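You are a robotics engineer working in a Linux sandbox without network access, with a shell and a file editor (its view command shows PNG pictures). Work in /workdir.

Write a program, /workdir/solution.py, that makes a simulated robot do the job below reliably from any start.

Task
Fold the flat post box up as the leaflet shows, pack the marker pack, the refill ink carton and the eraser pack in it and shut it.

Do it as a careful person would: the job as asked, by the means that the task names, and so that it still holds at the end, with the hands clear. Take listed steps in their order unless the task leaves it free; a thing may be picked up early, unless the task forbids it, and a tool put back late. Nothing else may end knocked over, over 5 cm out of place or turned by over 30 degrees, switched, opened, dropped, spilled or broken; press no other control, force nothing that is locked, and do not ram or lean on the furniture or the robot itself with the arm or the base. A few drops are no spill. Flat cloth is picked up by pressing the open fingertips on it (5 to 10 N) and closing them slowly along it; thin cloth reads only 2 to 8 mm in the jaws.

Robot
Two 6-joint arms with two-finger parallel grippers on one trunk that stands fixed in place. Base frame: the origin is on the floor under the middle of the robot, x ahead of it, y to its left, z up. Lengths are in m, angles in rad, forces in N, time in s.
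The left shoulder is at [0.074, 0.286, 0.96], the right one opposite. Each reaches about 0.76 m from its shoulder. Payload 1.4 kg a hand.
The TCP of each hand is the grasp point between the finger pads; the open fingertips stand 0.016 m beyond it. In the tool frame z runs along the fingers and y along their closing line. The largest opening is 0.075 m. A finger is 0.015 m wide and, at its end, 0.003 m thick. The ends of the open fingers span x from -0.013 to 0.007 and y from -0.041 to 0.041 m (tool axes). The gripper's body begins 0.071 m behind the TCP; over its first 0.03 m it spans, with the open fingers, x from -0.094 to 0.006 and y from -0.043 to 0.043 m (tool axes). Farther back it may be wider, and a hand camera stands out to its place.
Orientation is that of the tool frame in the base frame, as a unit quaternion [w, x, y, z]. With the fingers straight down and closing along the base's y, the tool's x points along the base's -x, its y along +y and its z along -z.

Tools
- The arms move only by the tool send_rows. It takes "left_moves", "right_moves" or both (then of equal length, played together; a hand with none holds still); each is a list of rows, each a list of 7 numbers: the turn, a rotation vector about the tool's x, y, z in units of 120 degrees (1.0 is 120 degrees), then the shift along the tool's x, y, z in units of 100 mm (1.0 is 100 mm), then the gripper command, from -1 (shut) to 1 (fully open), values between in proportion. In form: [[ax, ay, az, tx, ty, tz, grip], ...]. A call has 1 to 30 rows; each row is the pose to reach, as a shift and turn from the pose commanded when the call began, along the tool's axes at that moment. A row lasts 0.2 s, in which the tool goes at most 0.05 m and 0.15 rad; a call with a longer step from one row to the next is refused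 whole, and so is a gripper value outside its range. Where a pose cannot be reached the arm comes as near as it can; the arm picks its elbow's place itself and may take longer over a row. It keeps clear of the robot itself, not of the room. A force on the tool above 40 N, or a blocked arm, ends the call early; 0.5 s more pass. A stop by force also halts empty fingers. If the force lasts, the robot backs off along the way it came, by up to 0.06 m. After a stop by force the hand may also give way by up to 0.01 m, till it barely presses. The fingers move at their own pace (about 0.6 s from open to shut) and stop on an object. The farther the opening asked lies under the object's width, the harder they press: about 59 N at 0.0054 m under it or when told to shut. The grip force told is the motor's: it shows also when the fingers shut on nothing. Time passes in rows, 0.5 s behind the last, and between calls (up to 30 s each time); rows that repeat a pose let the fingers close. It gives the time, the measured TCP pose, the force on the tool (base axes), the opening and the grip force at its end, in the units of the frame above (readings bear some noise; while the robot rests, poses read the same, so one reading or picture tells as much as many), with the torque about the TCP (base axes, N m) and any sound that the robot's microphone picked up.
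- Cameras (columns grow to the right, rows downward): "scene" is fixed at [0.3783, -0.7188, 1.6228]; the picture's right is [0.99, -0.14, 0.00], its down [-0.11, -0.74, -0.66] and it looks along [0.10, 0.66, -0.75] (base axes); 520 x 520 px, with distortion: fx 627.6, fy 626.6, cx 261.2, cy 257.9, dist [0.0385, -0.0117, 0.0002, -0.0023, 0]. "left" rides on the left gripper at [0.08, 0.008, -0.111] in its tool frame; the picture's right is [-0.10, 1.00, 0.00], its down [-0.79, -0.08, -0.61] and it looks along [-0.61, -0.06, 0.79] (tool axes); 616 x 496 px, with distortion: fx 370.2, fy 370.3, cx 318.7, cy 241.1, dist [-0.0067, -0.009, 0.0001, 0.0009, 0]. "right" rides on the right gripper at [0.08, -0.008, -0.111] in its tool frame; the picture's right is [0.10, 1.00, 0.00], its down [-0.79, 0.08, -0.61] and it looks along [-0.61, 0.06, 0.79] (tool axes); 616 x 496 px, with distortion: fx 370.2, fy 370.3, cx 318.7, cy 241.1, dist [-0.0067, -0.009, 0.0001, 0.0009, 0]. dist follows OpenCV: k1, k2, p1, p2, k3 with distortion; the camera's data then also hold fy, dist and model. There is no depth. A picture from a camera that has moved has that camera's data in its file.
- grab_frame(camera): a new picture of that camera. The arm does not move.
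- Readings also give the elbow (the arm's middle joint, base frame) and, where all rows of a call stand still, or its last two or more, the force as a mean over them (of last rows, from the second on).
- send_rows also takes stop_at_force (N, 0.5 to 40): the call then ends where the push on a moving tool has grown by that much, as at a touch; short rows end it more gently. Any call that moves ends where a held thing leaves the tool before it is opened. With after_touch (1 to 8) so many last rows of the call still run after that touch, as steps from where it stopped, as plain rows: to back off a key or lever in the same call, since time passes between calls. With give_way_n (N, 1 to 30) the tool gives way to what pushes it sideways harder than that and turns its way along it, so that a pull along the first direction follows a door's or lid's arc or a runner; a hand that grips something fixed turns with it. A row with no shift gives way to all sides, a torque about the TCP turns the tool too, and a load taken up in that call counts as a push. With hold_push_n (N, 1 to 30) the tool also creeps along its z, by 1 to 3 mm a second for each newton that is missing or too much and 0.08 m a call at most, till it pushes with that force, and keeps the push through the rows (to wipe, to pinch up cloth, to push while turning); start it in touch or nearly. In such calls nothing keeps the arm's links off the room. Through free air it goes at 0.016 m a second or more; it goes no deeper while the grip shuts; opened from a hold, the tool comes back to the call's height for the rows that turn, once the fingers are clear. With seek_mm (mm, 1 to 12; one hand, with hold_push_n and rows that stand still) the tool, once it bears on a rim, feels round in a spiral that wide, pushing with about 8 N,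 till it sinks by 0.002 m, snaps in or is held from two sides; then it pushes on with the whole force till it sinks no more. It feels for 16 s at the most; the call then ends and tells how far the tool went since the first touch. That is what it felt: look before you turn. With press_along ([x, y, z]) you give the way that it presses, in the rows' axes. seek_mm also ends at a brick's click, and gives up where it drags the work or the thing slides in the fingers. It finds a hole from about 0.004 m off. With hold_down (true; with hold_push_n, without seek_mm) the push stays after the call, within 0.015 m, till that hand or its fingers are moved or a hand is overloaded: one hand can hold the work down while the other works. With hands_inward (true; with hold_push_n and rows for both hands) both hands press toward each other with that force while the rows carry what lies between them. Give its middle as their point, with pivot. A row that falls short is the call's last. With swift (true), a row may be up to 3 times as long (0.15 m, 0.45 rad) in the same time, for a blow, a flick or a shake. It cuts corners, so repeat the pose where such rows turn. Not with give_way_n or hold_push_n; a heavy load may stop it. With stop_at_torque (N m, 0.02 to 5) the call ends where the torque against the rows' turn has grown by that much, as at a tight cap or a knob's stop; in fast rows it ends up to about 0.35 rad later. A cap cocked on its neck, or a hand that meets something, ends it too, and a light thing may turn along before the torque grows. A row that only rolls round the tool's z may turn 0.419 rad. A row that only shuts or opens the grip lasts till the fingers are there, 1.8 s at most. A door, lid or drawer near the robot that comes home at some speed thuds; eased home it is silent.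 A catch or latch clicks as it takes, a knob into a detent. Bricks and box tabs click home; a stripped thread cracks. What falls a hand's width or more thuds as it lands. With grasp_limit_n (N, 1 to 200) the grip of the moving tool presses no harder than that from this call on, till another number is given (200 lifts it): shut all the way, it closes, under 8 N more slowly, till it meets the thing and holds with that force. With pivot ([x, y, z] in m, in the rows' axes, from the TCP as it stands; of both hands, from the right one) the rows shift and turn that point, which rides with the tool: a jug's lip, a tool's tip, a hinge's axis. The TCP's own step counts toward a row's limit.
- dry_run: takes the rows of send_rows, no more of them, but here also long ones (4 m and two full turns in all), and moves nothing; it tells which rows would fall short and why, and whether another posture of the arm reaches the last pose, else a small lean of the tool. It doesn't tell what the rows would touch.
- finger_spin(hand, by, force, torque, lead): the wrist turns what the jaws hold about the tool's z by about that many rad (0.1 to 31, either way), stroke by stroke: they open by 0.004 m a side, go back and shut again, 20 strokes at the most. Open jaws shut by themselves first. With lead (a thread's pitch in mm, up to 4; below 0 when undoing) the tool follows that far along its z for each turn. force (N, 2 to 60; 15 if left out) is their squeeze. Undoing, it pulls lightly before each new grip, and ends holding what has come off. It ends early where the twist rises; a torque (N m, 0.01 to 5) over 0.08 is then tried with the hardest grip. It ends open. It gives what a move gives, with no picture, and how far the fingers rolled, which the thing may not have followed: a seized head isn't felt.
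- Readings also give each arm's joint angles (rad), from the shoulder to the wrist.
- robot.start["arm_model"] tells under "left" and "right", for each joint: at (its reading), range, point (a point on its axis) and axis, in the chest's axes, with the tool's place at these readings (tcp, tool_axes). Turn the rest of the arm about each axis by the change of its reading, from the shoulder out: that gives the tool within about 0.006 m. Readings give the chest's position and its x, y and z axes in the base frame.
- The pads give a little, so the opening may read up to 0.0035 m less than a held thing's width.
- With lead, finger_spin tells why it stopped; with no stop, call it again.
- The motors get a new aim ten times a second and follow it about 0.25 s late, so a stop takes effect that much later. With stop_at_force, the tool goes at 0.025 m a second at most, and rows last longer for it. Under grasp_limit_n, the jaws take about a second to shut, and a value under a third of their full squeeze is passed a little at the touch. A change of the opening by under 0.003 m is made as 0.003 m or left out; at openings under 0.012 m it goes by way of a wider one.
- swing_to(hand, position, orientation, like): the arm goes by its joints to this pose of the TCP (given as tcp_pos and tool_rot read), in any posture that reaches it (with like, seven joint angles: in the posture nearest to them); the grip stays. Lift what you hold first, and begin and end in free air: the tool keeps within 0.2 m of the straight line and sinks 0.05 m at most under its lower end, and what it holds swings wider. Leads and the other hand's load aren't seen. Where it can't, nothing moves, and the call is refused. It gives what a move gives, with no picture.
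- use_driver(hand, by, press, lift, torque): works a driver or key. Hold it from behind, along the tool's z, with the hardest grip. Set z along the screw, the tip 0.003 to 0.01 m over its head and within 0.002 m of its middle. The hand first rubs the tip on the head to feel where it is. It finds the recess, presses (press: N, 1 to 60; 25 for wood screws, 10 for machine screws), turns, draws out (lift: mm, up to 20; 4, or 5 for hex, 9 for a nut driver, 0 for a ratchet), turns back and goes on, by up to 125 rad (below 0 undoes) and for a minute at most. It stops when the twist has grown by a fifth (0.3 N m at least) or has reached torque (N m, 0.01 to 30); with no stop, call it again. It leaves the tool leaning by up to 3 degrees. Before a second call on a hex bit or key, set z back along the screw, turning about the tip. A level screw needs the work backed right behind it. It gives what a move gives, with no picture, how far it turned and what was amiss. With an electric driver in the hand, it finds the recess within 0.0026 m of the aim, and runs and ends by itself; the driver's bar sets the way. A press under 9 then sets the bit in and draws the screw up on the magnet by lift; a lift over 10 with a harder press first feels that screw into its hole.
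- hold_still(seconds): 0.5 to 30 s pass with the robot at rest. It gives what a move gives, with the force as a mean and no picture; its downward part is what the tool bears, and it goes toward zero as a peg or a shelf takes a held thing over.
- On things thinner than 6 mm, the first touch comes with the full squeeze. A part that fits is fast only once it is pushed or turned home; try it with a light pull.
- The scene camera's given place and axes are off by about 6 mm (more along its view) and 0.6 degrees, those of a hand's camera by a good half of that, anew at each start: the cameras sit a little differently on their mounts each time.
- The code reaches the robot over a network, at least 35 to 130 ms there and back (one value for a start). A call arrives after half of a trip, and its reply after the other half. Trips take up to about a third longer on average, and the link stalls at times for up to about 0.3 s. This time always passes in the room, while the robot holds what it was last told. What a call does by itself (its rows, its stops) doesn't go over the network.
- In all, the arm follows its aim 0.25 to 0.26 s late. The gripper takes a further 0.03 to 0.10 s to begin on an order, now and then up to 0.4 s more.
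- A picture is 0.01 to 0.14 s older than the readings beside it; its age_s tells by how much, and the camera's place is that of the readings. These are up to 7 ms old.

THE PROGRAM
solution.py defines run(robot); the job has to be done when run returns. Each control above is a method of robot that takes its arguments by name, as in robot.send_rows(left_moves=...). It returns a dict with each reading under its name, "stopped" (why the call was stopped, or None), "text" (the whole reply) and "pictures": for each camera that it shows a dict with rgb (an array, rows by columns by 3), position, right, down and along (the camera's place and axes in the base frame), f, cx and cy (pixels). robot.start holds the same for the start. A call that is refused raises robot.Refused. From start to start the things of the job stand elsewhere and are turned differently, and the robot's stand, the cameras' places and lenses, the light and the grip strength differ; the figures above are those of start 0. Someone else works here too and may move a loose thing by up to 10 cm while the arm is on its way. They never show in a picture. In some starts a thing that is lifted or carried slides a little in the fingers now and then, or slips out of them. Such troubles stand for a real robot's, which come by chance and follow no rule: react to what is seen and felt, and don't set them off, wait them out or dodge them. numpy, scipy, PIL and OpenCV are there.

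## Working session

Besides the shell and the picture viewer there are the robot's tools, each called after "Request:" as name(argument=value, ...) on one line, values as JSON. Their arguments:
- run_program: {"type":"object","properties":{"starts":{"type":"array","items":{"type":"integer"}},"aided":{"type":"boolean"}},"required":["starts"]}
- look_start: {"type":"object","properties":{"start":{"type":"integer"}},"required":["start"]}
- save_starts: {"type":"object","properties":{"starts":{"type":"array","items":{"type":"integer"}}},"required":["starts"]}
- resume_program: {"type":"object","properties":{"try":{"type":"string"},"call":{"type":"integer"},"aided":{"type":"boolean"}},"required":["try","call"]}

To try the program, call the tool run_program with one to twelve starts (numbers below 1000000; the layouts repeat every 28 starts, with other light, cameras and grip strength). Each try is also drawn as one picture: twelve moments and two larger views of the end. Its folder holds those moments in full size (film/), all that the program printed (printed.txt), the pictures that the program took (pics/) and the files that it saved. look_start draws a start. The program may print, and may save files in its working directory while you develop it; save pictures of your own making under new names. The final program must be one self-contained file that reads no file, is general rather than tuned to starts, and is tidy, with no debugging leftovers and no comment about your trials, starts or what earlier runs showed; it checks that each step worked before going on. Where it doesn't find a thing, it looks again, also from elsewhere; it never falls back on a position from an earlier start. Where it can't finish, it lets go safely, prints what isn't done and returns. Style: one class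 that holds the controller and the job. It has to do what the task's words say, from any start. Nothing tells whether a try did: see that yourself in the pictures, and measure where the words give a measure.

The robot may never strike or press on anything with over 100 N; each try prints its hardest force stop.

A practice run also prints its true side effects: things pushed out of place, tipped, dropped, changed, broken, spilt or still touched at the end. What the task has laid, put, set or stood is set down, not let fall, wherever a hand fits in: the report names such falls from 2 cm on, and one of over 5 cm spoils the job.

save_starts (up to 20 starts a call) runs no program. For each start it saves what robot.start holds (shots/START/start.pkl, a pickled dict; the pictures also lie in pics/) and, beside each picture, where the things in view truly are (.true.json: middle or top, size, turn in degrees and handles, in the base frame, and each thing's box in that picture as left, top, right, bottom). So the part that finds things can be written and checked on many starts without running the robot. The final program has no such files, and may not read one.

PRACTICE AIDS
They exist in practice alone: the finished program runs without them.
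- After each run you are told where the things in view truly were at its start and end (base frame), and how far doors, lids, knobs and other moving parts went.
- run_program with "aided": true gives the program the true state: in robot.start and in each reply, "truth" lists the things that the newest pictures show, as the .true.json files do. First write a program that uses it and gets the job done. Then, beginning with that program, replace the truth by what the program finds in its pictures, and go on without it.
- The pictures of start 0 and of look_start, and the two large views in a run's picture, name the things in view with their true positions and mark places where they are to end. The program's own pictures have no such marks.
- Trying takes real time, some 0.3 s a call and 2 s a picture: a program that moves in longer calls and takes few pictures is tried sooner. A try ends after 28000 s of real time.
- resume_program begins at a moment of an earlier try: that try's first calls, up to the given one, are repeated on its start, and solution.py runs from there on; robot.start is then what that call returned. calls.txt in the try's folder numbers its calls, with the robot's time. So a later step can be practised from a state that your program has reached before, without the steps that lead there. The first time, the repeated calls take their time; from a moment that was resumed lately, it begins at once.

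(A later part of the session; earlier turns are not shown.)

```bash
cd /workdir; cat src/b_control.py src/c_vision.py
```

```text
# Parts of the estimated state. Each arm has six joint offsets, a shift of its base (2), a shift
# of its tool (3) and the sag of its wrist; the scene camera has a shift and a turn.
PLACE, FOLDS = slice(0, 3), slice(3, 17)
ERRORS = {"scene": slice(17, 23), "left": slice(23, 35), "right": slice(35, 47)}
MAP_CORNER, MAP_SIZE, CELL = np.array([0, -640]), (240, 360), 4.0
# Places to which the box may be moved, as steps in x, y and heading from where it lies.
STEP, MOST_STEPS = np.array([25, 25, 12]), np.array([12, 16, 16])
ARM_DOUBT = [0.7, 1, 1, 3, 3, 3, 7, 5, 1.5, 1.5, 1.5, 1]


class BoxPacker:
    """The controller and the job."""

    def __init__(self, robot):
        self.robot, self.reading = robot, robot.start
        self.state = np.zeros(47)
        self.state[[ERRORS[hand].stop - 1 for hand in SIDE]] = 1.8
        self.doubt = np.diag(np.r_[[8, 8, 2], [0.3] * 14, [7] * 3, [0.7] * 3, ARM_DOUBT * 2] ** 2)
        self.sent, self.joints, self.effort, self.lag, self.extra, self.settled = ({} for _ in range(6))
        for hand in SIDE:
            self.effort[hand] = np.r_[OPEN, np.zeros(6)]
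            self.rebase(hand)
            self.settled[hand] = 4
        self.mount = {h: inv(self.sent[h]) @ told_pose(robot.start["pictures"][h]) for h in SIDE}
        self.mount_error = {hand: np.zeros(3) for hand in SIDE}
        self.mount_shifts = {hand: [] for hand in SIDE}
        self.ground = np.full((*MAP_SIZE, 3), 500.0)
        self.helper, self.hold, self.clicks = None, None, 0

    # ------------------------------------------------------------ what is known

    @property
    def box(self):
        return on_table(*self.state[PLACE])

    def angle(self, hinge):
        return self.state[FOLDS][HINGES.index(hinge)]

    def panel(self, name):
        return panel_poses(self.state[FOLDS])[NAMES.index(name)]

    def forget(self, index, value, spread):
        self.doubt[index], self.doubt[:, index] = 0, 0
        self.state[index], self.doubt[index, index] = value, spread ** 2

    def expect(self, hinge, angle=None, spread=15.0):
        """Notes what an action should have done to a hinge."""
        self.forget(FOLDS.start + HINGES.index(hinge), self.angle(hinge) if angle is None else angle,
                    spread)

    def expect_place(self, spread=8.0, place=None):
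        """Notes that the box may have moved."""
        for i, value in enumerate(self.state[PLACE].copy() if place is None else place):
            self.forget(i, value, spread if i < 2 else spread / 2.5)

    def read_joints(self, hand):
        return np.delete(self.reading[hand + "_joint angles"], 2)

    def opening(self, hand):
        return self.reading[hand + "_gripper_width"] * 1000

    def joint_error(self, hand, q, errors):
        T, J = forward(hand, q)
        weight = np.r_[-UP, np.cross(T[:3, :3] @ [-30, 0, -110], -UP)] @ J / 400
        return np.radians(errors[:6] + errors[11] * weight * [0, 0, 0, 1, 1, 0])

    def true_pose(self, hand, q, errors=None):
        """Where the tool really is when the motors read q."""
        errors = self.state[ERRORS[hand]] if errors is None else errors
        T = forward(hand, q + self.joint_error(hand, q, errors))[0]
        return pose(p=(*errors[6:8], 0)) @ T @ pose(p=errors[8:11])

    def motor_angles(self, hand, T):
        errors = self.state[ERRORS[hand]]
        q = solve(hand, pose(p=(*-errors[6:8], 0)) @ T @ pose(p=-errors[8:11]))[0]
        return q - self.joint_error(hand, q, errors)

    def tool(self, hand):
        """Measured pose of the tool in the box frame."""
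        return inv(self.box) @ self.true_pose(hand, self.read_joints(hand))

    # ------------------------------------------------------------ moving

    def rebase(self, hand):
        """The robot has taken the pose at which it stopped for its command."""
        self.joints[hand], self.lag[hand], self.extra[hand] = self.read_joints(hand), np.zeros(6), np.zeros(6)
        self.sent[hand], self.settled[hand] = forward(hand, self.joints[hand])[0], 0
        self.effort[hand] = np.r_[self.effort[hand][0], np.zeros(6)]

    def settle(self, hand):
        """Learns from where a free arm has come to rest what its command and its friction are."""
        q, lead = self.read_joints(hand), self.lag[hand] * DEAD_BAND - DROOP
        self.settled[hand] = 1 if np.abs(q - self.joints[hand]).max() > 0.05 else self.settled[hand] + 1
        self.sent[hand] = blend(self.sent[hand], forward(hand, q + lead)[0], 1 / min(self.settled[hand], 4))
        self.lag[hand] = np.clip((solve(hand, self.sent[hand])[0] + DROOP - q) / DEAD_BAND, -1, 1)
        self.joints[hand], self.extra[hand] = q, np.zeros(6)

    def send(self, steps):
        """One call of rows, from lists of (commanded pose, joint angles, effort)."""
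        rows = {}
        for hand, todo in steps.items():
            changes = [(inv(self.sent[hand]) @ T, effort[0]) for T, _, effort in todo]
            rows[hand + "_moves"] = [np.r_[turn_of(T) / 120, T[:3, 3] / 100, np.clip(2 * opening / OPEN - 1, -1, 1)].tolist()
                                     for T, opening in changes]
        self.reading = self.robot.send_rows(**rows)
        self.clicks += str(self.reading.get("heard")).count("click")
        short = re.search(r"out of reach\D*(\d+)", self.reading["text"])
        for hand, todo in steps.items():
            if self.reading["stopped"] and not short:
                self.rebase(hand)
            elif not short or int(short[1]) > 1:
                self.sent[hand], self.joints[hand], self.effort[hand] = todo[int(short[1]) - 2 if short else -1]
        return not (short or self.reading["stopped"])

    def play(self, tracks):
        """Sends lists of (joint angles, effort), leading the soft joints by what friction and the
        wanted force take. Returns whether the robot got through them without a stop."""
        steps = {hand: [] for hand in tracks}
        for i in range(min(map(len, tracks.values()))):
            goals, parts = {}, 1
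            for hand, track in tracks.items():
                q, effort = track[i]
                self.lag[hand] = np.clip(self.lag[hand] + (q - self.joints[hand]) / 0.004, -1, 1)
                lead = self.lag[hand] * DEAD_BAND - DROOP + effort[1:] @ forward(hand, q)[1] / STIFFNESS
                lead += self.extra[hand] * min(np.linalg.norm(effort[1:4]) / 3.5, 1)
                self.joints[hand], self.effort[hand] = q, effort
                before = steps[hand][-1][0] if steps[hand] else self.sent[hand]
                goals[hand] = before, forward(hand, np.clip(q + lead, LOWEST, HIGHEST))[0]
                change = inv(before) @ goals[hand][1]
                parts = max(parts, np.linalg.norm(change[:3, 3]) / 48, np.linalg.norm(turn_of(change)) / 8.3)
            for hand, (before, goal) in goals.items():
                steps[hand] += [(blend(before, goal, f), self.joints[hand], self.effort[hand])
                                for f in np.linspace(0, 1, int(np.ceil(parts)) + 1)[1:]]
        return all(self.send({hand: todo[i:i + 30] for hand, todo in steps.items()})
                   for i in range(0, max(map(len, steps.values())), 30))

    def move(self, paths, step=12.0, frame=None):
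        """Takes hands through waypoints in straight lines; the frame is the box's unless given."""
        frame = self.box if frame is None else frame
        now = {hand: (self.true_pose(hand, self.joints[hand]), self.effort[hand]) for hand in paths}
        tracks = {hand: [] for hand in paths}
        for i in range(max(map(len, paths.values()))):
            goals, parts = {}, 1
            for hand, path in paths.items():
                T, effort = path[min(i, len(path) - 1)]
                goals[hand] = frame @ T, np.r_[effort[0], (effort[1:].reshape(2, 3) @ frame[:3, :3].T).ravel()]
                change, more = inv(now[hand][0]) @ goals[hand][0], goals[hand][1] - now[hand][1]
                parts = max(parts, np.linalg.norm(change[:3, 3]) / step, np.linalg.norm(more[1:4]) * 3 / step,
                            np.linalg.norm(turn_of(change)) / min(6, step / 2), abs(more[0]) / 20)
            for hand, (T, effort) in goals.items():
                start, before = now[hand]
                tracks[hand] += [(self.motor_angles(hand, blend(start, T, f)), before + (effort - before) * f)
                                 for f in np.linspace(0, 1, int(np.ceil(parts)) + 1)[1:]]
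            now = goals
        return self.play(tracks)

    def insist(self, hand, times=1, most=75.0):
        """Leads an arm that pushes and is held back by as much more as it lacks, up to a limit."""
        q = self.joints[hand]
        J = forward(hand, q)[1][:3]
        for _ in range(times):
            lack = q - self.read_joints(hand)
            if np.linalg.norm(J @ lack) < 3:
                break
            extra = self.extra[hand] + lack
            self.extra[hand] = extra * min(1, most / np.linalg.norm(J @ extra))
            if not self.play({hand: [(q, self.effort[hand])]}):
                return False
        return True

    def room(self, points):
        """Distances from the table's front edge, from anything on the table, and from tall things."""
        cell = np.clip((points[..., :2] - MAP_CORNER) / CELL + 0.5, 0, np.array(MAP_SIZE) - 1).astype(int)
        return np.moveaxis(self.ground[cell[..., 0], cell[..., 1]], -1, 0)

    def clearance(self, balls):
        """Distance from the robot's platform, the table and what stands about."""
        radius, height = balls[..., 3], balls[..., 2] - TABLE
        _, low, tall = self.room(balls)
        platform = np.linalg.norm(np.maximum(np.abs(balls[..., :3] - PLATFORM[0]) - PLATFORM[1], 0), axis=-1)
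        table = height + np.where(np.arange(radius.shape[-1]) < 2 * len(FINGER_BALLS), 100, 10)
        return (np.min([platform, table, tall + height / 5, np.hypot(low, np.maximum(height - 25, 0))], 0) - radius).min(-1)

    def box_balls(self, box):
        rows = EDGES[::4]
        poses = box @ panel_poses(self.state[FOLDS])[rows[:, 0].astype(int)]
        return np.einsum("nij,nj->ni", poses, np.c_[rows[:, 1:3], np.ones((len(rows), 2))])

    def raised(self, hand, T, height):
        """The pose at that height, pointing outward as far as the wrist needs it."""
        axis = np.cross(unit(np.r_[T[:2, 3] - [60, 300 * SIDE[hand]], 0]), UP)
        poses = np.array([pose(rot(axis, tilt) @ T[:3, :3], (*T[:2, 3], height)) for tilt in range(0, 70, 10)])
        return poses[np.argmax(np.minimum(solve(hand, poses)[1], min(0.15, solve(hand, T)[1])))]

    def route(self, hand, goal, opening):
        """Poses that lead to the goal, and by how much they come nearer to things than they should."""
        start, other = self.true_pose(hand, self.joints[hand]), OTHER[hand]
        other_arm = arm_balls(other, self.true_pose(other, self.joints[other]), self.effort[other][0])[1]
        box, best = self.box_balls(self.box), (None, np.inf)
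        for height, drawn_in in ((0, 0), (90, 0), (140, 0), (200, 0), (270, 0), (140, 1), (270, 1)):
            ends = [start, goal]
            if height:
                ends = [self.raised(hand, T, max(T[2, 3], TABLE + height)) for T in ends]
            stops = [solve(hand, T)[0] for T in ends]
            if drawn_in:
                stops[1:1] = [np.r_[q[0], PARKED[1:5], q[5]] for q in stops]
            poses = [blend(start, ends[0], f) for f in np.linspace(0, 1, int(ends[0][2, 3] - start[2, 3] + 69) // 35)]
            for a, b in zip(stops, stops[1:]):
                poses += [forward(hand, q)[0] for q in np.linspace(a, b, int(np.abs(b - a).max() / 0.1) + 2)[1:]]
            poses += [blend(ends[1], goal, f) for f in np.linspace(0, 1, int(ends[1][2, 3] - goal[2, 3]) // 35 + 2)[1:]]
            margin, balls = arm_balls(hand, np.array(poses), opening)
            room = np.array([self.clearance(balls), gap(balls, other_arm) - 10, gap(balls, box), margin * 300 + 15])
            lack = (np.minimum(room[:, [0, -1]].min(1), 15)[:, None] - room).max()
            if lack < best[1]:
                best = poses, lack
            if lack < 1:
                break
        return best

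    def travel(self, hand, waypoint, frame=None):
        """Goes to a waypoint through free air."""
        goal, opening = (self.box if frame is None else frame) @ waypoint[0], waypoint[1][0]
        before = self.effort[hand][0]
        poses, lack = self.route(hand, goal, max(opening, before))
        if lack > 15:
            raise RuntimeError(f"no free way for the {hand} arm")
        poses[-1:] = [blend(poses[-2], goal, f) for f in (0.55, 0.85, 1)]
        self.play({hand: [(self.motor_angles(hand, T), np.r_[opening if i else before, np.zeros(6)])
                          for i, T in enumerate(poses[1:])]})
        self.settle(hand)

    def park(self, hand):
        if np.abs(self.joints[hand] - PARKED).max() > 0.15:
            self.travel(hand, (forward(hand, PARKED)[0], [OPEN]), np.eye(4))

    # ------------------------------------------------------------ seeing the box

    def grab(self, camera):
        picture = dict(self.robot.grab_frame(camera=camera)["pictures"][camera], camera=camera)
        if camera in SIDE:
            picture["joints"] = solve(camera, told_pose(picture) @ inv(self.mount[camera]))[0]
            picture["opening"] = self.opening(camera)
        return picture

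    def camera_pose(self, picture, errors=None):
        camera = picture["camera"]
        errors = self.state[ERRORS[camera]] if errors is None else errors
        if camera not in SIDE:
            return told_pose(picture) @ pose(rot(errors[3:]), errors[:3])
        return (self.true_pose(camera, picture["joints"], errors) @ pose(p=self.mount_error[camera])
                @ self.mount[camera])

    def measure_mount(self, picture):
        """How far a hand's camera sits off its told place, from the outline of the fingers."""
        points, along = [], []
        for s in (-1, 1):
            for a, b, count in zip(FINGER, FINGER[1:], (10, 5, 2, 10, 8)):
                points += list((np.linspace(a, b, count + 2)[1:-1] + V * picture["opening"] / 2) * [1, s, 1])
                along += [unit(b - a) * [s, 1, s]] * count
        points, mount, shift = np.array(points), self.mount[picture["camera"]], np.zeros(3)
        red = cv2.GaussianBlur(picture["rgb"][..., 0].astype("f4"), (0, 0), 0.7)
        for reach in (24, 16, 10, 6, 4, 3, 2):
            pixels, normals = edge_normals(picture, mount, points - shift, np.array(along))
            offsets = np.arange(-reach - 1, reach + 1.01, 0.25)
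            profile = sample(red, pixels[:, None] + offsets[:, None] * normals[:, None])
            found = pixels + normals * offsets[4:-4][(profile[:, 8:] - profile[:, :-8]).argmax(1), None]
            shift = least_squares(lambda d: dot(project(picture, mount, points - d) - found, normals),
                                  shift, loss="soft_l1", f_scale=reach / 6).x
        return shift

    def unhidden(self, picture, camera):
        """Mask of the pixels that the arms don't cover."""
        mask = np.ones(picture["rgb"].shape[:2], "u1")
        for hand in SIDE:
            if hand == picture["camera"]:
                mount = pose(p=self.mount_error[hand]) @ self.mount[hand]
                finger = np.vstack([(-60, 0, -60), FINGER, (TOE, 25, -56), (-40, 25, -60)]) + V * picture["opening"] / 2
                body = [(-1, -62, -61), (-1, 62, -61), (-1, 62, -120), (-1, -62, -120)]
                for outline in (finger, finger * [1, -1, 1], body):
                    cv2.fillPoly(mask, [project(picture, mount, outline).astype("i4")], 0)
                continue
            balls = arm_balls(hand, self.box @ self.tool(hand), self.opening(hand))[1]
            for ball, pixel in zip(balls, project(picture, camera, balls[:, :3])):
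                if np.abs(pixel).max() < 1500:
                    radius = 1.1 * ball[3] * picture["f"] / apply(inv(camera), ball[:3])[2]
                    cv2.circle(mask, (int(pixel[0]), int(pixel[1])), int(radius), 0, -1)
        return cv2.erode(mask, np.ones((7, 7), "u1"))

    def features(self, picture, camera):
        """Per pixel: brightness, two tints, likeness to the card, and whether it is unhidden."""
        r, g, b = cv2.split(cv2.GaussianBlur(picture["rgb"].astype("f4"), (0, 0), 0.7))
        mask = self.unhidden(picture, camera).astype("f4")
        layers = np.dstack([g, (g - r) / (g + r + 30), (b - g) / (b + g + 30), mask])
        poses = self.box @ panel_poses(self.state[FOLDS])[EDGES[:, 0].astype(int)]
        faces = np.einsum("nij,nj->ni", poses[:, :3], np.c_[EDGES[:, 1:3] - 20 * EDGES[:, 3:5], np.ones((len(EDGES), 2))])
        seen = sample(layers, project(picture, camera, faces)[None])[0]
        seen = seen[(seen[:, 3] > 0.99) & (seen[:, 0] > 25) & (seen[:, 0] < 245)]
        if len(seen) < 20:
            return None
        card = np.median(seen[seen[:, 1] >= np.percentile(seen[:, 1], 30)], 0)
        layers = (layers[..., :3] - card[:3]) / [card[0], 0.17, 0.33]
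        like = np.exp(-0.5 * (layers[..., 1] / 0.2) ** 2 - 0.5 * (layers[..., 2] / 0.25) ** 2)
        like *= np.clip((layers[..., 0] + 0.7) / 0.2, 0, 1)
        return np.dstack([layers, like, mask]).astype("f4")

    def rough_fit(self, picture, camera, features):
        """Searches the place of the box, then hinge after hinge, as far as they are in doubt."""
        shrink = 2 if picture["camera"] in SIDE else 1
        small = cv2.resize(features, None, fx=1 / shrink, fy=1 / shrink, interpolation=cv2.INTER_AREA)
        grid = np.dstack(np.meshgrid(np.arange(small.shape[1]), np.arange(small.shape[0])))
        votes = []
        for angle in np.arange(16) * np.pi / 8:
            normal = np.array([np.cos(angle), np.sin(angle)])
            strength = edge_strength(sample(small, grid - normal), sample(small, grid + normal))
            strength = np.minimum(strength / 0.25, 1) ** 2 * sample(small[..., 3], grid - 2 * normal)
            strength = np.mean([sample(strength.astype("f4"), grid + k * normal[::-1] * [1, -1])
                                for k in (-4, -2, 0, 2, 4)], 0)
            votes.append(cv2.blur(cv2.dilate(strength, np.ones((3, 3), "u1")), (3, 3)) - 0.25 * small[..., 4])
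        votes = np.pad(votes, ((0, 0), (1, 1), (1, 1)))

        def score(points, along, outward):
            pixels = project(picture, camera, points)
            normals = (project(picture, camera, points + along) - pixels)[..., ::-1] * [1, -1]
            normals *= np.sign(dot(project(picture, camera, points + outward) - pixels, normals))[..., None]
            way = np.round(np.arctan2(normals[..., 1], normals[..., 0]) * 8 / np.pi).astype(int) % 16
            cell = np.clip((pixels + 0.5) // shrink + 1, 0, np.array(votes.shape[:0:-1]) - 1).astype(int)
            return votes[way, cell[..., 1], cell[..., 0]].sum(-1)

        def known_cuts():
            *edges, panel = visible_cuts(on_table(*guess[PLACE]) @ panel_poses(guess[FOLDS]), camera[:3, 3])
            return [values[~CARRIED[panel][:, unsure].any(1)] for values in edges]

        guess, spread = self.state[:FOLDS.stop].copy(), np.sqrt(np.diag(self.doubt))
        unsure = spread[FOLDS] > 4
        if spread[:2].max() > 3:
            points, along, outward = known_cuts()
            steps = np.arange(-2.5 * spread[0], 2.5 * spread[0] + 1, 2.5)
            shifts = np.array([(x, y, 0) for x in steps for y in steps])
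            best, start = -np.inf, guess[PLACE].copy()
            for turn in np.arange(-2.5 * spread[2], 2.5 * spread[2] + 0.5, 1.3):
                T = about(self.box[:3, 3], UP, turn)
                total = 2 * score(apply(T, points[::2]) + shifts[:, None], along[::2] @ T[:3, :3].T, outward[::2] @ T[:3, :3].T)
                total -= dot(shifts, shifts) / spread[0] ** 2 + (turn / spread[2]) ** 2
                if total.max() > best:
                    best, guess[PLACE] = total.max(), start + shifts[total.argmax()] + UP * turn
        for k in np.flatnonzero(unsure):
            i, unsure[k] = FOLDS.start + k, False
            angles = self.state[i] + np.arange(-3 * spread[i], 3 * spread[i] + 1, 1.5 if CARRIED[:, k].sum() > 3 else 2.5)
            totals = []
            for guess[i] in angles:
                totals.append(score(*known_cuts()) - 0.3 * ((guess[i] - self.state[i]) / spread[i]) ** 2)
            guess[i] = angles[np.argmax(totals)]
        return guess

    def fit(self, picture):
        """Updates the state from the cut edges in a picture. Returns whether the box was seen."""
        start, errors = self.camera_pose(picture), ERRORS[picture["camera"]]
        features = self.features(picture, start)
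        if features is None:
            return False
        # The fit works on the box's state and a small motion of the camera.
        link = np.vstack([np.eye(FOLDS.stop, len(self.state)), np.zeros((6, len(self.state)))])
        for i, nudge in enumerate(np.eye(errors.stop - errors.start) * 0.1):
            change = inv(start) @ self.camera_pose(picture, self.state[errors] + nudge)
            link[-6:, errors.start + i] = np.r_[change[:3, 3], turn_of(change)] / 0.1
        noise = np.r_[[1e-4] * FOLDS.stop, np.array([0.5] * 3 + [0.02] * 3) * (1 if "joints" in picture else 0.02)]
        prior = link @ self.doubt @ link.T + np.diag(noise)
        stiffness = np.linalg.inv(prior)
        delta = np.r_[self.rough_fit(picture, start, features) - self.state[:FOLDS.stop], np.zeros(6)]
        for width in (20, 12, 7, 4, 2.5, 1.5, 1, 1)[0 if np.trace(prior[-3:, -3:]) > 4 else 3:]:
            now, camera = self.state[:FOLDS.stop] + delta[:-6], start @ pose(rot(delta[-3:]), delta[-6:-3])
            poses = on_table(*now[PLACE]) @ panel_poses(now[FOLDS])
            edges = visible_cuts(poses, camera[:3, 3])
            shown = sample(features[..., 4], project(picture, camera, edges[0])[None])[0] > 0.99
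            if shown.sum() < 30:
                return False
            points, along, outward, panel = (values[shown] for values in edges)
            pixels, normals = edge_normals(picture, camera, points, along)
            normals *= np.sign(dot(project(picture, camera, points + outward) - pixels, normals))[:, None]
            offsets = np.arange(-2 * width - 5, 2 * width + 5.01, 0.5)
            profile = np.mean([sample(features, project(picture, camera, points + k * along)[:, None]
                                      + offsets[:, None] * normals[:, None]) for k in (-1.5, 0, 1.5)], 0)
            strength = edge_strength(profile[:, 3:-7], profile[:, 7:-3])
            peaks = (strength[:, 1:-1] >= strength[:, :-2]) & (strength[:, 1:-1] > strength[:, 2:])
            peaks = peaks * np.minimum(strength[:, 1:-1] / 0.15, 1) ** 2 * profile[:, :-12, 3]
            slope = np.stack([dot(project(picture, camera, points + 0.1 * e) - pixels, normals) / 0.1
                              for e in np.eye(3)], 1)
            pivots = [(poses[0, :3, 3], UP)]
            pivots += [(apply(T, PANELS[h][1]), T[:3, :3] @ PANELS[h][2]) for h, T in zip(HINGES, poses[1:])]
            pivots += [(camera[:3, 3], -axis) for axis in camera[:3, :3].T]
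            turns = np.radians([dot(slope, np.cross(axis, points - origin)) for origin, axis in pivots]).T
            J = np.c_[slope[:, :2], turns[:, 0], turns[:, 1:-3] * CARRIED[panel], -slope @ camera[:3, :3], turns[:, -3:]]
            variance = width ** 2 + 0.3 * dot(slope, slope)
            change = np.zeros_like(delta)
            for _ in range(4):
                weights = peaks * np.exp(-0.5 * (offsets[6:-6] - (J @ change)[:, None]) ** 2 / variance[:, None])
                misses = weights @ offsets[6:-6] / (weights.sum(1) + 1e-9)
                match = weights.sum(1) / (weights.sum(1) + 0.15)
                share = np.bincount(panel, match, len(NAMES)) / (np.bincount(panel, None, len(NAMES)) + 2)
                pull = J.T * (match * (share[panel] > 0.3) / variance / 4)
                change = np.linalg.solve(pull @ J + stiffness, pull @ misses - stiffness @ delta)
            delta += change
        self.match = match.mean()
        if match.mean() < 0.4:
            return False
        gain = self.doubt @ link.T @ stiffness
        self.state += gain @ delta
        self.doubt -= gain @ (prior - np.linalg.inv(pull @ J + stiffness)) @ gain.T
        self.doubt = (self.doubt + self.doubt.T) / 2
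        return True

    def look(self, camera):
        picture = self.grab(camera)
        if camera in SIDE and picture["opening"] > 25 and len(self.mount_shifts[camera]) < 7:
            self.mount_shifts[camera].append(self.measure_mount(picture))
            self.mount_error[camera] = np.median(self.mount_shifts[camera], 0)
        return self.fit(picture)
```

```bash
cd /workdir; cat src/c_zplan.py src/d_fold.py; for f in y.py y_roll.py y_front.py x.py tail.py mock.py lg.sh show.py ed.py lib.py; do echo "--- $f"; cat dev/$f; done
```

```text
    # ------------------------------------------------------------ choosing how and where

    def ease(self, hand, poses, forces, opening):
        """Room to the joints' limits and to things for tool poses, and the balls of the arm as it
        is and as it is commanded."""
        errors = self.state[ERRORS[hand]]
        poses = pose(p=(*-errors[6:8], 0)) @ poses
        poses = np.array([poses, led(hand, poses, forces)] if np.any(forces) else [poses])
        margin, balls = arm_balls(hand, poses, opening, np.radians(errors[:6]))
        balls[..., :2] += errors[6:8]
        return np.minimum(300 * margin.min(0) - 10, self.clearance(balls[0])), balls

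    def leeway(self, way, boxes):
        """How much room an arm has for its strokes, for each pose of the box."""
        keys, forces, opening = key_poses(way.strokes)
        room = 720 - np.linalg.norm((boxes @ keys[0][:, 3])[:, :2] - (60, 300 * SIDE[way.hand]), axis=1)
        if way.holds:
            points = np.einsum("nij,kj->nki", boxes, [(*point, 1) for point in {hold.point for hold in way.holds}])
            reach = 640 - np.linalg.norm(points[..., :2] - (60, -300 * SIDE[way.hand]), axis=-1)
            room = np.minimum(room, np.minimum(reach, self.room(points)[0] - 10).max(1))
        for T, force in zip(keys, forces):
            open_ = room > 0
            room[open_] = np.minimum(room[open_], self.ease(way.hand, boxes[open_] @ T, boxes[open_, :3, :3] @ force, opening)[0])
        return room

    def best_way(self, ways, place, spare=8):
        """The cheapest of the ways that can be done at that place, and a hold for the other hand.
        A hand that holds the blank already keeps its hold."""
        box, rated = on_table(*place), []
        for way in ways:
            if not self.hold or (way.hand != self.helper and self.hold.point in [hold.point for hold in way.holds]):
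                keys, forces, opening = key_poses(way.strokes)
                forces = forces @ box[:3, :3].T
                ease, balls = self.ease(way.hand, box @ keys, forces, opening)
                if ease.min() > spare:
                    push = forces[np.hypot(*forces.T[:2]).argmax()] * [COUNTER, COUNTER, 0]
                    rated.append((way.cost - min(ease.min(), 50) / 50, len(rated), way, balls.reshape(-1, 4), push))
        standing = self.box_balls(box)
        standing = standing[standing[:, 2] > TABLE + 10]
        for _, _, way, balls, push in sorted(rated):
            if not way.holds:
                return way, None
            holds = [self.hold] if self.hold else way.holds
            poses = box @ np.array([[pose(hold.R, hold.point + z * UP - TIP * hold.R[:, 2]) for z in (0, 70)] for hold in holds])
            ease, helper = self.ease(OTHER[way.hand], poses, np.array([-UP * holds[0].force - push, 0 * UP]), 0)
            leeway = np.min([ease.min(1), self.room(poses[:, 0, :3, 3])[0] - 10,
                             gap(helper[0, :, 0], standing) + 17 + 2 * holds[0].opening], 0)
            for i in np.flatnonzero(leeway > spare):
                leeway[i] = min(leeway[i], *gap(helper[:, i, 0], balls) + (10, -10))
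            i = np.argmax(np.minimum(leeway, 45) - 40 * poses[:, 0, 2, 2] * (leeway > spare))
            if leeway[i] > spare:
                return way, holds[i]
        return None, None

    def footing(self, boxes):
        """How far the box stays from the things on the table, and its base from the table's edge."""
        points = self.box_balls(np.eye(4))[::2]
        edge, low, _ = self.room(np.einsum("nij,kj->nki", boxes, points))
        return np.minimum(low.min(1), edge[:, (np.abs(points[:, :2]) < [64, 94]).all(1)].min(1) + 10)

    def approach(self, hand, strokes, height=None):
        """Hovers over the start of the strokes and looks where the box lies."""
        hover = shifted(next(iter(strokes.values()))[0], UP * (height or HOVER))
        self.travel(hand, hover)
        self.look(hand)
        self.move({hand: [hover]}, step=6)
        self.settle(hand)

    def carry(self, way, places):
        """Slides the box through these places."""
        hand, strokes = way.hand, way.strokes
        self.park(OTHER[hand])
        self.approach(hand, strokes)
        T, effort = shifted(strokes["hold"][-1], 3 * UP)
        self.move({hand: strokes["hold"] + [(T, effort)] + [(inv(self.box) @ on_table(*place) @ T, effort) for place in places[1:]]}, 18)
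        self.expect_place(6, places[-1])
        self.move({hand: strokes["release"]}, 18)
        self.look(hand)

    def prepare(self, ways, later=()):
        """Moves the box if it must, sets the helping hand on it and hovers with the working one."""
        way, hold = self.best_way(ways, self.state[PLACE], 0) if self.hold else (None, None)
        for _ in range(0 if way else 5):
            self.let_go()
            way, hold = self.best_way(ways, self.state[PLACE])
            if way:
                break
            self.relocate(ways, later)
        if not way:
            raise RuntimeError("could not bring the box within reach")
        self.log("way", way.name, way.hand, next(iter(way.strokes.values()))[0][0][:3, 2], hold and np.array(hold.point), hold and hold.R[:, 2])
        if not hold:
            self.park(OTHER[way.hand])
        elif not self.hold:
            self.park(way.hand)
            self.helper, self.hold = OTHER[way.hand], hold
            self.approach(self.helper, holding(*hold), 65)
            self.move({self.helper: holding(*hold)["hold"]}, PACE["hold"])
            self.expect_place()
        self.approach(way.hand, way.strokes)
        return way[:3]

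    def work(self, hand, path, step=12.0):
        """Moves one hand while the other, if it holds the blank, leans against its push."""
        paths = {hand: path}
        if self.hold:
            T = inv(self.box) @ self.true_pose(self.helper, self.joints[self.helper])
            paths[self.helper] = [(T, aim(T[:3, :3], UP, 0, -UP * self.hold.force - push[1:4] * [COUNTER, COUNTER, 0])[1])
                                  for _, push in path]
        return self.move(paths, step)

    def let_go(self):
        """Takes the helping hand off the blank."""
        if self.hold:
            path = holding(*self.hold)["release"]
            self.move({self.helper: path}, 14, self.true_pose(self.helper, self.joints[self.helper]) @ inv(path[0][0]))
            self.helper = self.hold = None
            self.expect_place()

    def perform(self, hand, strokes):
        """Runs the strokes from the hover and leaves the hand in free air. Returns whether there was no stop."""
        through = self.move({hand: [shifted(next(iter(strokes.values()))[0], 6 * UP)]})
        for key, path in strokes.items():
            if key == "bend":
                for point in path:
                    through = through and self.work(hand, [point], PACE[key]) and self.insist(hand, 4 if point is path[-1] else 2)
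                    self.tell((forward(hand, self.joints[hand])[1][:3] @ self.extra[hand] @ self.box[:3, :3]).round(), hand, cam=hand)
            else:
                through = through and self.work(hand, path, PACE.get(key, 12))
                self.tell(key, hand, cam=hand)
        if not through:
            self.retreat(hand)
        self.settle(hand)
        return through

    def fingertips(self, hand):
        return apply(self.tool(hand), TIP * UP)

    def retreat(self, hand):
        """Stops pushing, lets go and rises from wherever the hand is."""
        here = self.tool(hand), self.effort[hand]
        self.work(hand, [shifted(here, UP * height, max(self.opening(hand), 30)) for height in (2, 4, 60)])

    def relocate(self, ways, later):
        """Moves the box to a place where one of the ways can be done, and the later ones too if
        possible, or else to a place from which it gets there with another grip."""
        steps = np.indices(2 * MOST_STEPS + 1).reshape(3, -1).T - MOST_STEPS
        places = self.state[PLACE] + steps * STEP
        boxes = on_table(*places.T)
        footing = self.footing(boxes)
        free = footing > min(footing[len(steps) // 2] - 3, 12)
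        holds = grip_holds([(0, 91.5 * s, 25) for which, s in SIDE.items() if self.angle(which + " side") > 70], 0)
        handles = [Way("base", hand, holding(*hold), 3 * hold.R[2, 2]) for hand in SIDE for hold in holds]
        grips = np.zeros((len(steps), len(handles)), "i1")
        for i, handle in enumerate(handles):
            grips[free, i] = np.clip(self.leeway(handle, boxes[free]), 0, 50)

        def room_from(start):
            """The room that each handle has on the straight way to each place."""
            cells = np.rint(np.linspace(start + 0 * steps, steps, 12)).astype(int) + MOST_STEPS
            return grips[np.ravel_multi_index(cells.T, 2 * MOST_STEPS + 1)].min(1)

        room = room_from(0)
        direct = room.max(1, initial=0)
        cost = np.where(footing > 15, np.linalg.norm(steps, axis=1) / 16 - np.minimum(footing, 40) / 40 + (direct < 12), np.inf)
        for i, options in enumerate([ways, *later]):
            open_ = np.isfinite(cost)
            leeways = np.array([self.leeway(way, boxes[open_]) for way in options])
            costs = np.array([[way.cost] for way in options]) + 2 - np.minimum(leeways, 50) / 25
            cost[open_] += np.where(leeways > 16, costs, 2.5 if i else np.inf).min(0) * 0.7 ** i
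        for n in range(150):
            best = cost.argmin()
            if cost[best] == np.inf:
                break
            via = np.minimum(np.minimum(direct, room_from(steps[best]).max(1, initial=0)), footing)
            stop = best if direct[best] >= 12 else via.argmax()
            if via[stop] >= 12 and self.best_way(ways, places[best], 16)[0]:
                handle = handles[np.argmax(np.where(room[stop] >= 12, room[stop] / 25 - [h.cost for h in handles], -9))]
                self.log("carry to", places[stop], handle.hand, n, places[best] if stop != best else "")
                return self.carry(handle, np.linspace(self.state[PLACE], places[stop], 12))
            cost += 0.5 * (np.abs(steps - steps[best]).max(1) < 3)
            cost[best] = np.inf
        raise RuntimeError("found no place where the arms reach the " + ways[0].name)


    # ------------------------------------------------------------ folding

    def flat_ways(self, name):
        kind, ways = name.split()[-1], []
        for along in {"side": (-30, 0, 30), "wing": (8,), "front": (-20, 20), "back": (-40, 0, 40)}[kind]:
            hinge, axis, out, _ = hinge_line(name, along)
            holds = FRONT_GRIPS if name == "back" else press_holds(
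                [hinge + axis * a - out * i for a in (-20, 0, 20) for i in ((70, 90) if name == "front" else (125, 150))], 25)
            for flip, pitch in product((0, 180), (12, 28)):
                strokes = bending(name, along, stance(np.degrees(np.arctan2(axis[1], axis[0])) + flip, pitch), self.slope(name))
                ways += [Way(name, hand, strokes, pitch / 100 + abs(along) / 200, holds) for hand in SIDE]
        return ways

    def fold_flat(self, name, hand, strokes):
        if "prise" in strokes:
            self.prise(name, hand, strokes["prise"])
            self.expect(name, 12, 12)
        else:
            self.perform(hand, strokes)
            self.expect(name, CREASES[name.split()[-1]][0] * 0.55, 20)
        for hinge in {"front": ("inner",), "back": ("lid",), "flap": ("back", "lid")}.get(name, ()):
            self.expect(hinge)
        self.expect_place(8)
        self.look(hand)

    def ear_ways(self, name):
        which, end, _ = name.split()
        holds = [(u, v) for u in ((85, 150, 205) if end == "front" else (-85, -145)) for v in (-60, 0, 60)]
        return [Way(name, hand, swinging(which, end, stance(heading, pitch), self.angle(name)), pitch / 50, holds, 10)
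                for hand in SIDE for heading in (0, 180) for pitch in (0, 15)]

    def fold_ear(self, name, hand, strokes):
        self.perform(hand, strokes)
        self.expect(name, 85, 12)
        self.expect(PANELS[name][0], spread=5)
        self.expect_place()
        self.look(hand)

    def fold(self, names, least, ways_for, act):
        """Works on these hinges till each rests at that angle at least."""
        for _ in range(2 * len(names) + 3):
            options = [ways_for(name) for name in names if self.angle(name) < least]
            if not options:
                return
            act(*self.prepare(sum(options, []), options))
        raise RuntimeError("could not fold " + ", ".join(name for name in names if self.angle(name) < least))

    def prise(self, name, hand, path):
        """Pushes against the edge of a flat panel and rises till the crease gives or the finger slips.
        The jaws' motor bears half of the push, and tells it without the friction of the arm."""
        (_, _, out, length), (T, effort) = hinge_line(name, 0), path[-1]
        through = self.work(hand, path[:1]) and self.work(hand, path, PACE["prise"])
        start, tips, rise = self.fingertips(hand), apply(T, TIP * UP), 0
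        wanted = push = -effort[1:4] @ out
        trace = []
        for _ in range(24):
            moved, felt = self.fingertips(hand) - start, 2 * self.reading[hand + "_grip_force"]
            trace.append("%.0f/%.0f:%.0f" % (push, felt, moved[2]))
            if not through or moved[2] > 0.5 * length or -moved @ out > 0.45 * length or (felt < 1.5 and rise):
                break
            push = min(push + 0.7 * (wanted - felt), 1.8 * wanted)
            rise += (2 + length / 20) * (felt > 0.8 * wanted or push == 1.8 * wanted)
            point = tips + rise * UP - out * 0.7 * max(moved[2], 0) ** 2 / length
            force = -push * out + min(effort[3] + rise / 2, 0) * UP
            through = self.work(hand, [aim(T[:3, :3], point, effort[0], force, point + out * effort[0] / 2)], 6)
        self.tell(" ".join(trace), hand, cam=hand)
        self.retreat(hand)
        self.settle(hand)

    def slope(self, name):
        """The angle at which a panel's free edge stands as seen from its hinge."""
        hinge, _, out, length = hinge_line(name, 0)
        edge = apply(self.panel(LAST.get(name, name)), hinge + out * length) - hinge
        return np.degrees(np.arctan2(edge[2], edge @ out))

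    def flap_ways(self, name):
        now = [self.angle(hinge) for hinge in ("back", "lid", "flap")]
        return [Way(name, hand, pulling(along, stance(heading, pitch), *now), pitch / 100 + abs(along) / 200, FRONT_GRIPS)
                for hand, along, heading, pitch in product(SIDE, (-40, 0, 40), (90, -90), (8, 25))]

--- y.py
def run(robot):
    b=begin(robot)
    for name,n,least in (('left wing',3,80),('back',3,15),('flap',1,90)):
        for i in range(n):
            if b.angle(name)<least and b.angle('flap')<90: b.fold_flat(*b.prepare((b.flap_ways if name=='flap' else b.flat_ways)(name)))
        if b.angle('left wing')<80: return
    W=[Way('lid',h,shutting(a,stance(hd,p),b.angle('back'),b.angle('lid')),p/100+abs(a)/200,FRONT_GRIPS) for h,a,hd,p in product(SIDE,(-40,0,40),(90,-90),(0,25))]
    i,h,S=b.prepare([w._replace(name=str(i),strokes={k:w.strokes[k] for k in('enter','raise')}) for i,w in enumerate(W)]); S=W[int(i)].strokes; b.log(b.n,'SHUT')
    for k,path in S.items():
        if k=='lower': b.let_go()
        for p in path:
            b.work(h,[p],8)
            if k in('raise','lower'): b.insist(h,2,40)
            b.tell(k,h,cam='scene')
--- y_roll.py
def run(robot):
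    b=begin(robot); h='right'
    hd=90 if b.tool(h)[1,0]<0 else -90; R=stance(hd,30)
    def W(front,top,inner,op,f=0,u=-154,d=(0,0,0)):
        return with_finger(R,U,on_panel('inner',(u,-10,0),front=front,top=top,inner=inner)+d,op,rot(V,front+top+inner)@UP*f)
    def go(tag,path,step=8): b.work(h,path,step); b.tell(tag,h,cam=h)
    b.move({h:[W(40,31,22,60,d=(-20,0,30))]}); b.settle(h)
    go('in',[W(40,31,22,60,d=(-20,0,0)),W(40,31,22,60,d=(-4,0,0)),W(70,35,25,60,2,d=(-3,0,0))])
    go('a',[W(88,45,35,70,4)])
    go('b',[W(89,60,55,70,6)])
    go('c',[W(89,85,62,34,6)])
    go('d',[W(90,90,75,22,3)])
    e=np.array([-58,-10,14.])
    for op in (14,10,6,0): go('e',[aim(R,e,op,-4*UP,lead=7)]*2)
    go('f',[aim(R,e,0,-12*UP,lead=7)]*2)
    go('g',[aim(R,e,30,lead=7)]*2+[aim(R,e+60*UP,30,lead=7)]); b.tell('end',h)
--- y_front.py
def run(robot):
    b=begin(robot); h='right'
    R0=rot(V,25)@b.tool(h)[:3,:3]; hd=90 if R0[1,0]<0 else -90; R=stance(hd,30)
    def W(front,top,op,force=(0,0,0),u=-152,side=-U,lean=5,inner=0,dz=0):
        return with_finger(rot(V,-lean)@R,side,on_panel('inner',(u,-10,0),front=front,top=top,inner=inner)+dz*UP,op,np.array(force))
    def go(tag,path,step=8): b.work(h,path,step); b.tell(tag,h,cam=h)
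    b.move({h:[W(0,0,60,u=-170,dz=30)]}); b.settle(h); b.move({h:[W(0,0,60,u=-170,dz=10)]})
    land=[W(0,0,60,u=-170,dz=5),W(0,0,60,(0,0,-4),-170)]
    go('land',land,4)
    go('push',[W(0,0,60,(12,0,-5),-163)],4)
    go('lift',[W(0,0,60,(12,0,0),-163),W(7,6,60,(12,0,1),-163,inner=6),W(5,3,60,(5,0,1),-163,inner=3),W(3,2,60,(2,0,0),-163,inner=2),W(3,2,60,u=-171,inner=2)],4)
    go('land',land,4)
    go('push',[W(0,0,60,(10,0,-5),-163)],4)
    go('raise',[W(0,0,60,(10,0,0),-163),W(8,6,60,(10,0,1),-163,inner=6),W(22,10,60,(9,0,2),-163,inner=9,dz=-4)],5)
    go('raise',[W(45,7,45,(5,0,1),-163,dz=-10,inner=6),W(70,5,26,(3,0,0),inner=4),W(90,5,26,(3,0,0),inner=4)])
    for t in (20,45,70,90,110): go('over',[W(92,t,20,rot(V,t+12)@U*7,inner=12)])
    go('rel',[W(92,60,26),W(70,45,26),W(40,35,26),W(40,35,26,dz=40)],15); b.tell('end',h)
--- x.py
def run(robot):
    b=begin(robot)
    b.fold(['left side','right side'],80,b.flat_ways,b.fold_flat)
    b.fold([h for h in HINGES if 'ear' in h],70,b.ear_ways,b.fold_ear)
    _,h,S=b.prepare(b.front_ways('front'))
    b.tell('ready',h)
--- tail.py

_run=run
def run(robot):
    try: _run(robot)
    except Exception as e:
        with open('log.txt','a') as f: print('CRASH',repr(e)[:300],[(t.name,t.lineno) for t in traceback.extract_tb(e.__traceback__)][-5:],file=f)
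--- mock.py
"""mock.py start | mock.py run call : kinematic stand-in; catches crashes, long rows and reach problems offline"""
import sys,os,json,pickle,glob
exec(compile(open('/workdir/solution.py').read(),'solution.py','exec'))
class Mock:
    class Refused(Exception): pass
    def __init__(s,n):
        s.start=pickle.load(open(f'/workdir/shots/{n%28}/start.pkl','rb')); s.start['truth']=json.load(open(f'/workdir/shots/{n%28}/pics/000_scene.true.json'))['things']
        s.T={h:forward(h,np.delete(s.start[h+'_joint angles'],2))[0] for h in SIDE}; s.g={h:.075 for h in SIDE}; s.n=0; s.rows=0
    def state(s):
        r={k:v for k,v in s.start.items() if k not in('arm_model','truth','pictures')}; s.n+=1; r['stopped']=None; r['text']=''
        for h in SIDE: r[h+'_gripper_width']=s.g[h]; r[h+'_joint angles']=list(np.insert(solve(h,s.T[h])[0],2,0))
        return r
    def send_rows(s,**k):
        for h in SIDE:
            T0=s.T[h]; bad=None
            for row in k.get(h+'_moves',[]):
                T=T0@pose(rot(row[:3],120),np.array(row[3:6])*100); D=inv(s.T[h])@T
                if np.linalg.norm(D[:3,3])>50 or np.linalg.norm(turn_of(D))>8.59: raise s.Refused('long row')
                if solve(h,T)[1]<0.01: bad=solve(h,T)[0].round(2).tolist()
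                s.T[h]=T; s.g[h]=(row[6]+1)*.0375
            if bad: print('call',s.n+1,h,'at limit',bad)
        s.rows+=max(len(k.get(h+'_moves',[])) for h in SIDE)
        g=gap(*[arm_balls(h,s.T[h],s.g[h]*1000)[1] for h in SIDE])
        if g<15: print('call',s.n+1,'arms gap',round(g))
        return s.state()
    def hold_still(s,seconds): return s.state()
def mock_look(b,camera):
    b.doubt[:17]=0; b.doubt[:,:17]=0
    for h in HINGES:
        if b.angle(h)==25: b.expect(h,35,0)
    return True
Dev.look=mock_look; Dev.grab=lambda *a:None; Dev.tell=lambda *a,**k:None; Dev.mark=lambda s:pickle.dumps({k:v for k,v in s.vars().items() if k!='ground'}); Dev.calibrate=lambda *a:None
if __name__=='__main__':
    os.makedirs('/tmp/mock',exist_ok=True); os.chdir('/tmp/mock')
    if len(sys.argv)>2:
        f=glob.glob('/workdir/runs/%s*/state.pkl'%sys.argv[1])[0]; m=Mock(int(f.split('start')[1].split('/')[0])); S=[x for x in loadall(f) if x['vars']['n']<=int(sys.argv[2])][-1]
        m.T={h:forward(h,S['q'][h])[0] for h in SIDE}; m.start=dict(m.state(),time=S['time']); m.n=S['vars']['n']
    else: m=Mock(int(sys.argv[1]))
    run(m); print(open('log.txt').read()[-1500:],'mock ok',m.n,'calls',m.rows/5,'s')
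--- lg.sh
cd /workdir; date +%T; cat $(ls -d runs/* | tail -1)/log.txt | sed -E 's/np.float64//g; s/ +/ /g; s/\[ /[/g'
--- show.py
"""show.py run n [n ...] : tiles recorded pictures (n+ : with overlay before the fit) into v/a.png"""
exec(open('/workdir/dev/lib.py').read())
def recs(run):
    run=sorted(glob.glob('/workdir/runs/%s*'%(run if run!='-' else '')))[-1]; return {r['n']:r for r in loadall(run+'/rec.pkl')}
def revive(r):
    b=BoxPacker.__new__(BoxPacker); b.__dict__.update(copy.deepcopy(r['vars'])); b.reading=r['reading']; return b,dict(r['pic'],rgb=cv2.imdecode(r['pic']['rgb'],1))
if __name__=='__main__' and sys.argv[0].endswith('show.py'):
    P=recs(sys.argv[1]); ims=[]
    if len(sys.argv)<3: print(*['%d%s'%(n,r['pic']['camera'][0]) for n,r in P.items()])
    for a in sys.argv[2:]:
        b,p=revive(P[int(a.rstrip('+f'))])
        if a[-1]=='f': b.fit(p)
        ims.append(overlay(b,p) if a[-1] in '+f' else p['rgb'])
    if ims: tile(ims,2 if len(ims)<5 else 3,(616,496) if len(ims)<3 else (462,372))
--- ed.py
def sub(f,*pairs):
    f='/workdir/'+f; s=open(f).read()
    for a,b in zip(pairs[::2],pairs[1::2]):
        assert a in s,(f,a); s=s.replace(a,b)
    open(f,'w').write(s)
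def put(f,text):
    """replaces (or appends) the functions/methods defined in text"""
    import re
    f='/workdir/'+f; s=open(f).read(); text=text.strip('\n')+'\n'; ind=re.match(' *',text).group()
    for part in re.split(r'(?m)^(?=%sdef )'%ind,text)[1:]:
        name=re.match(r' *def (\w+)',part).group(1); part=part.rstrip('\n')+'\n'; gap='\n' if ind else '\n\n'
        m=re.search(r'(?m)^%sdef %s\(.*\n(?:\n*%s .*\n)*'%(ind,name,ind),s)
        s=s[:m.start()]+part+s[m.end():] if m else s.rstrip('\n')+'\n'+gap+part+gap
    open(f,'w').write(s)
def drop(f,*names):
    import re
    f='/workdir/'+f; s=open(f).read()
    for name in names:
        m=re.search(r'(?m)^( *)def %s\(.*\n(?:\n*\1 .*\n)*\n*'%name,s); s=s[:m.start()]+s[m.end():]
    open(f,'w').write(s)
--- lib.py
"""offline helpers: loads src/*.py and dbg.py"""
import glob,pickle,sys,os,json,time
for _f in sorted(glob.glob('/workdir/src/*.py')): pass
exec(''.join(open(f).read() for f in sorted(glob.glob('/workdir/src/*.py'))))
exec(open('/workdir/dev/dbg.py').read())
class Still:
    def __init__(s,n): s.start=pickle.load(open(f'/workdir/shots/{n%28}/start.pkl','rb'))
def overlay(b,p,scale=1):
    im=p['rgb'].copy(); C=b.camera_pose(p); m=b.unhidden(p,C); im[m==0]//=2; im=cv2.resize(im,None,fx=scale,fy=scale,interpolation=cv2.INTER_CUBIC)
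    for x in project(p,C,visible_cuts(b.box@panel_poses(b.state[FOLDS]),C[:3,3])[0]):
        x=((x+.5)*scale-1).round().astype(int)
        if 0<=x[0]<im.shape[1]-1 and 0<=x[1]<im.shape[0]-1: im[x[1]:x[1]+2,x[0]:x[0]+2]=(255,0,255)
    return im
def tile(ims,n=2,size=(616,496)):
    ims=[cv2.resize(i,size,interpolation=cv2.INTER_AREA) for i in ims]; n=min(n,len(ims))
    while len(ims)%n: ims.append(ims[0]*0)
    cv2.imwrite('/workdir/v/a.png',np.vstack([np.hstack(ims[i:i+n]) for i in range(0,len(ims),n)])[...,::-1])
if os.path.exists('/workdir/v/a.png'): os.remove('/workdir/v/a.png')
def state(run,n=9999):
    x=[x for x in loadall(sorted(glob.glob('/workdir/runs/%s*/state.pkl'%run))[-1]) if x['vars']['n']<=n][-1]
    b=BoxPacker.__new__(BoxPacker); b.__dict__.update(x['vars']); b.log=print; return b
```

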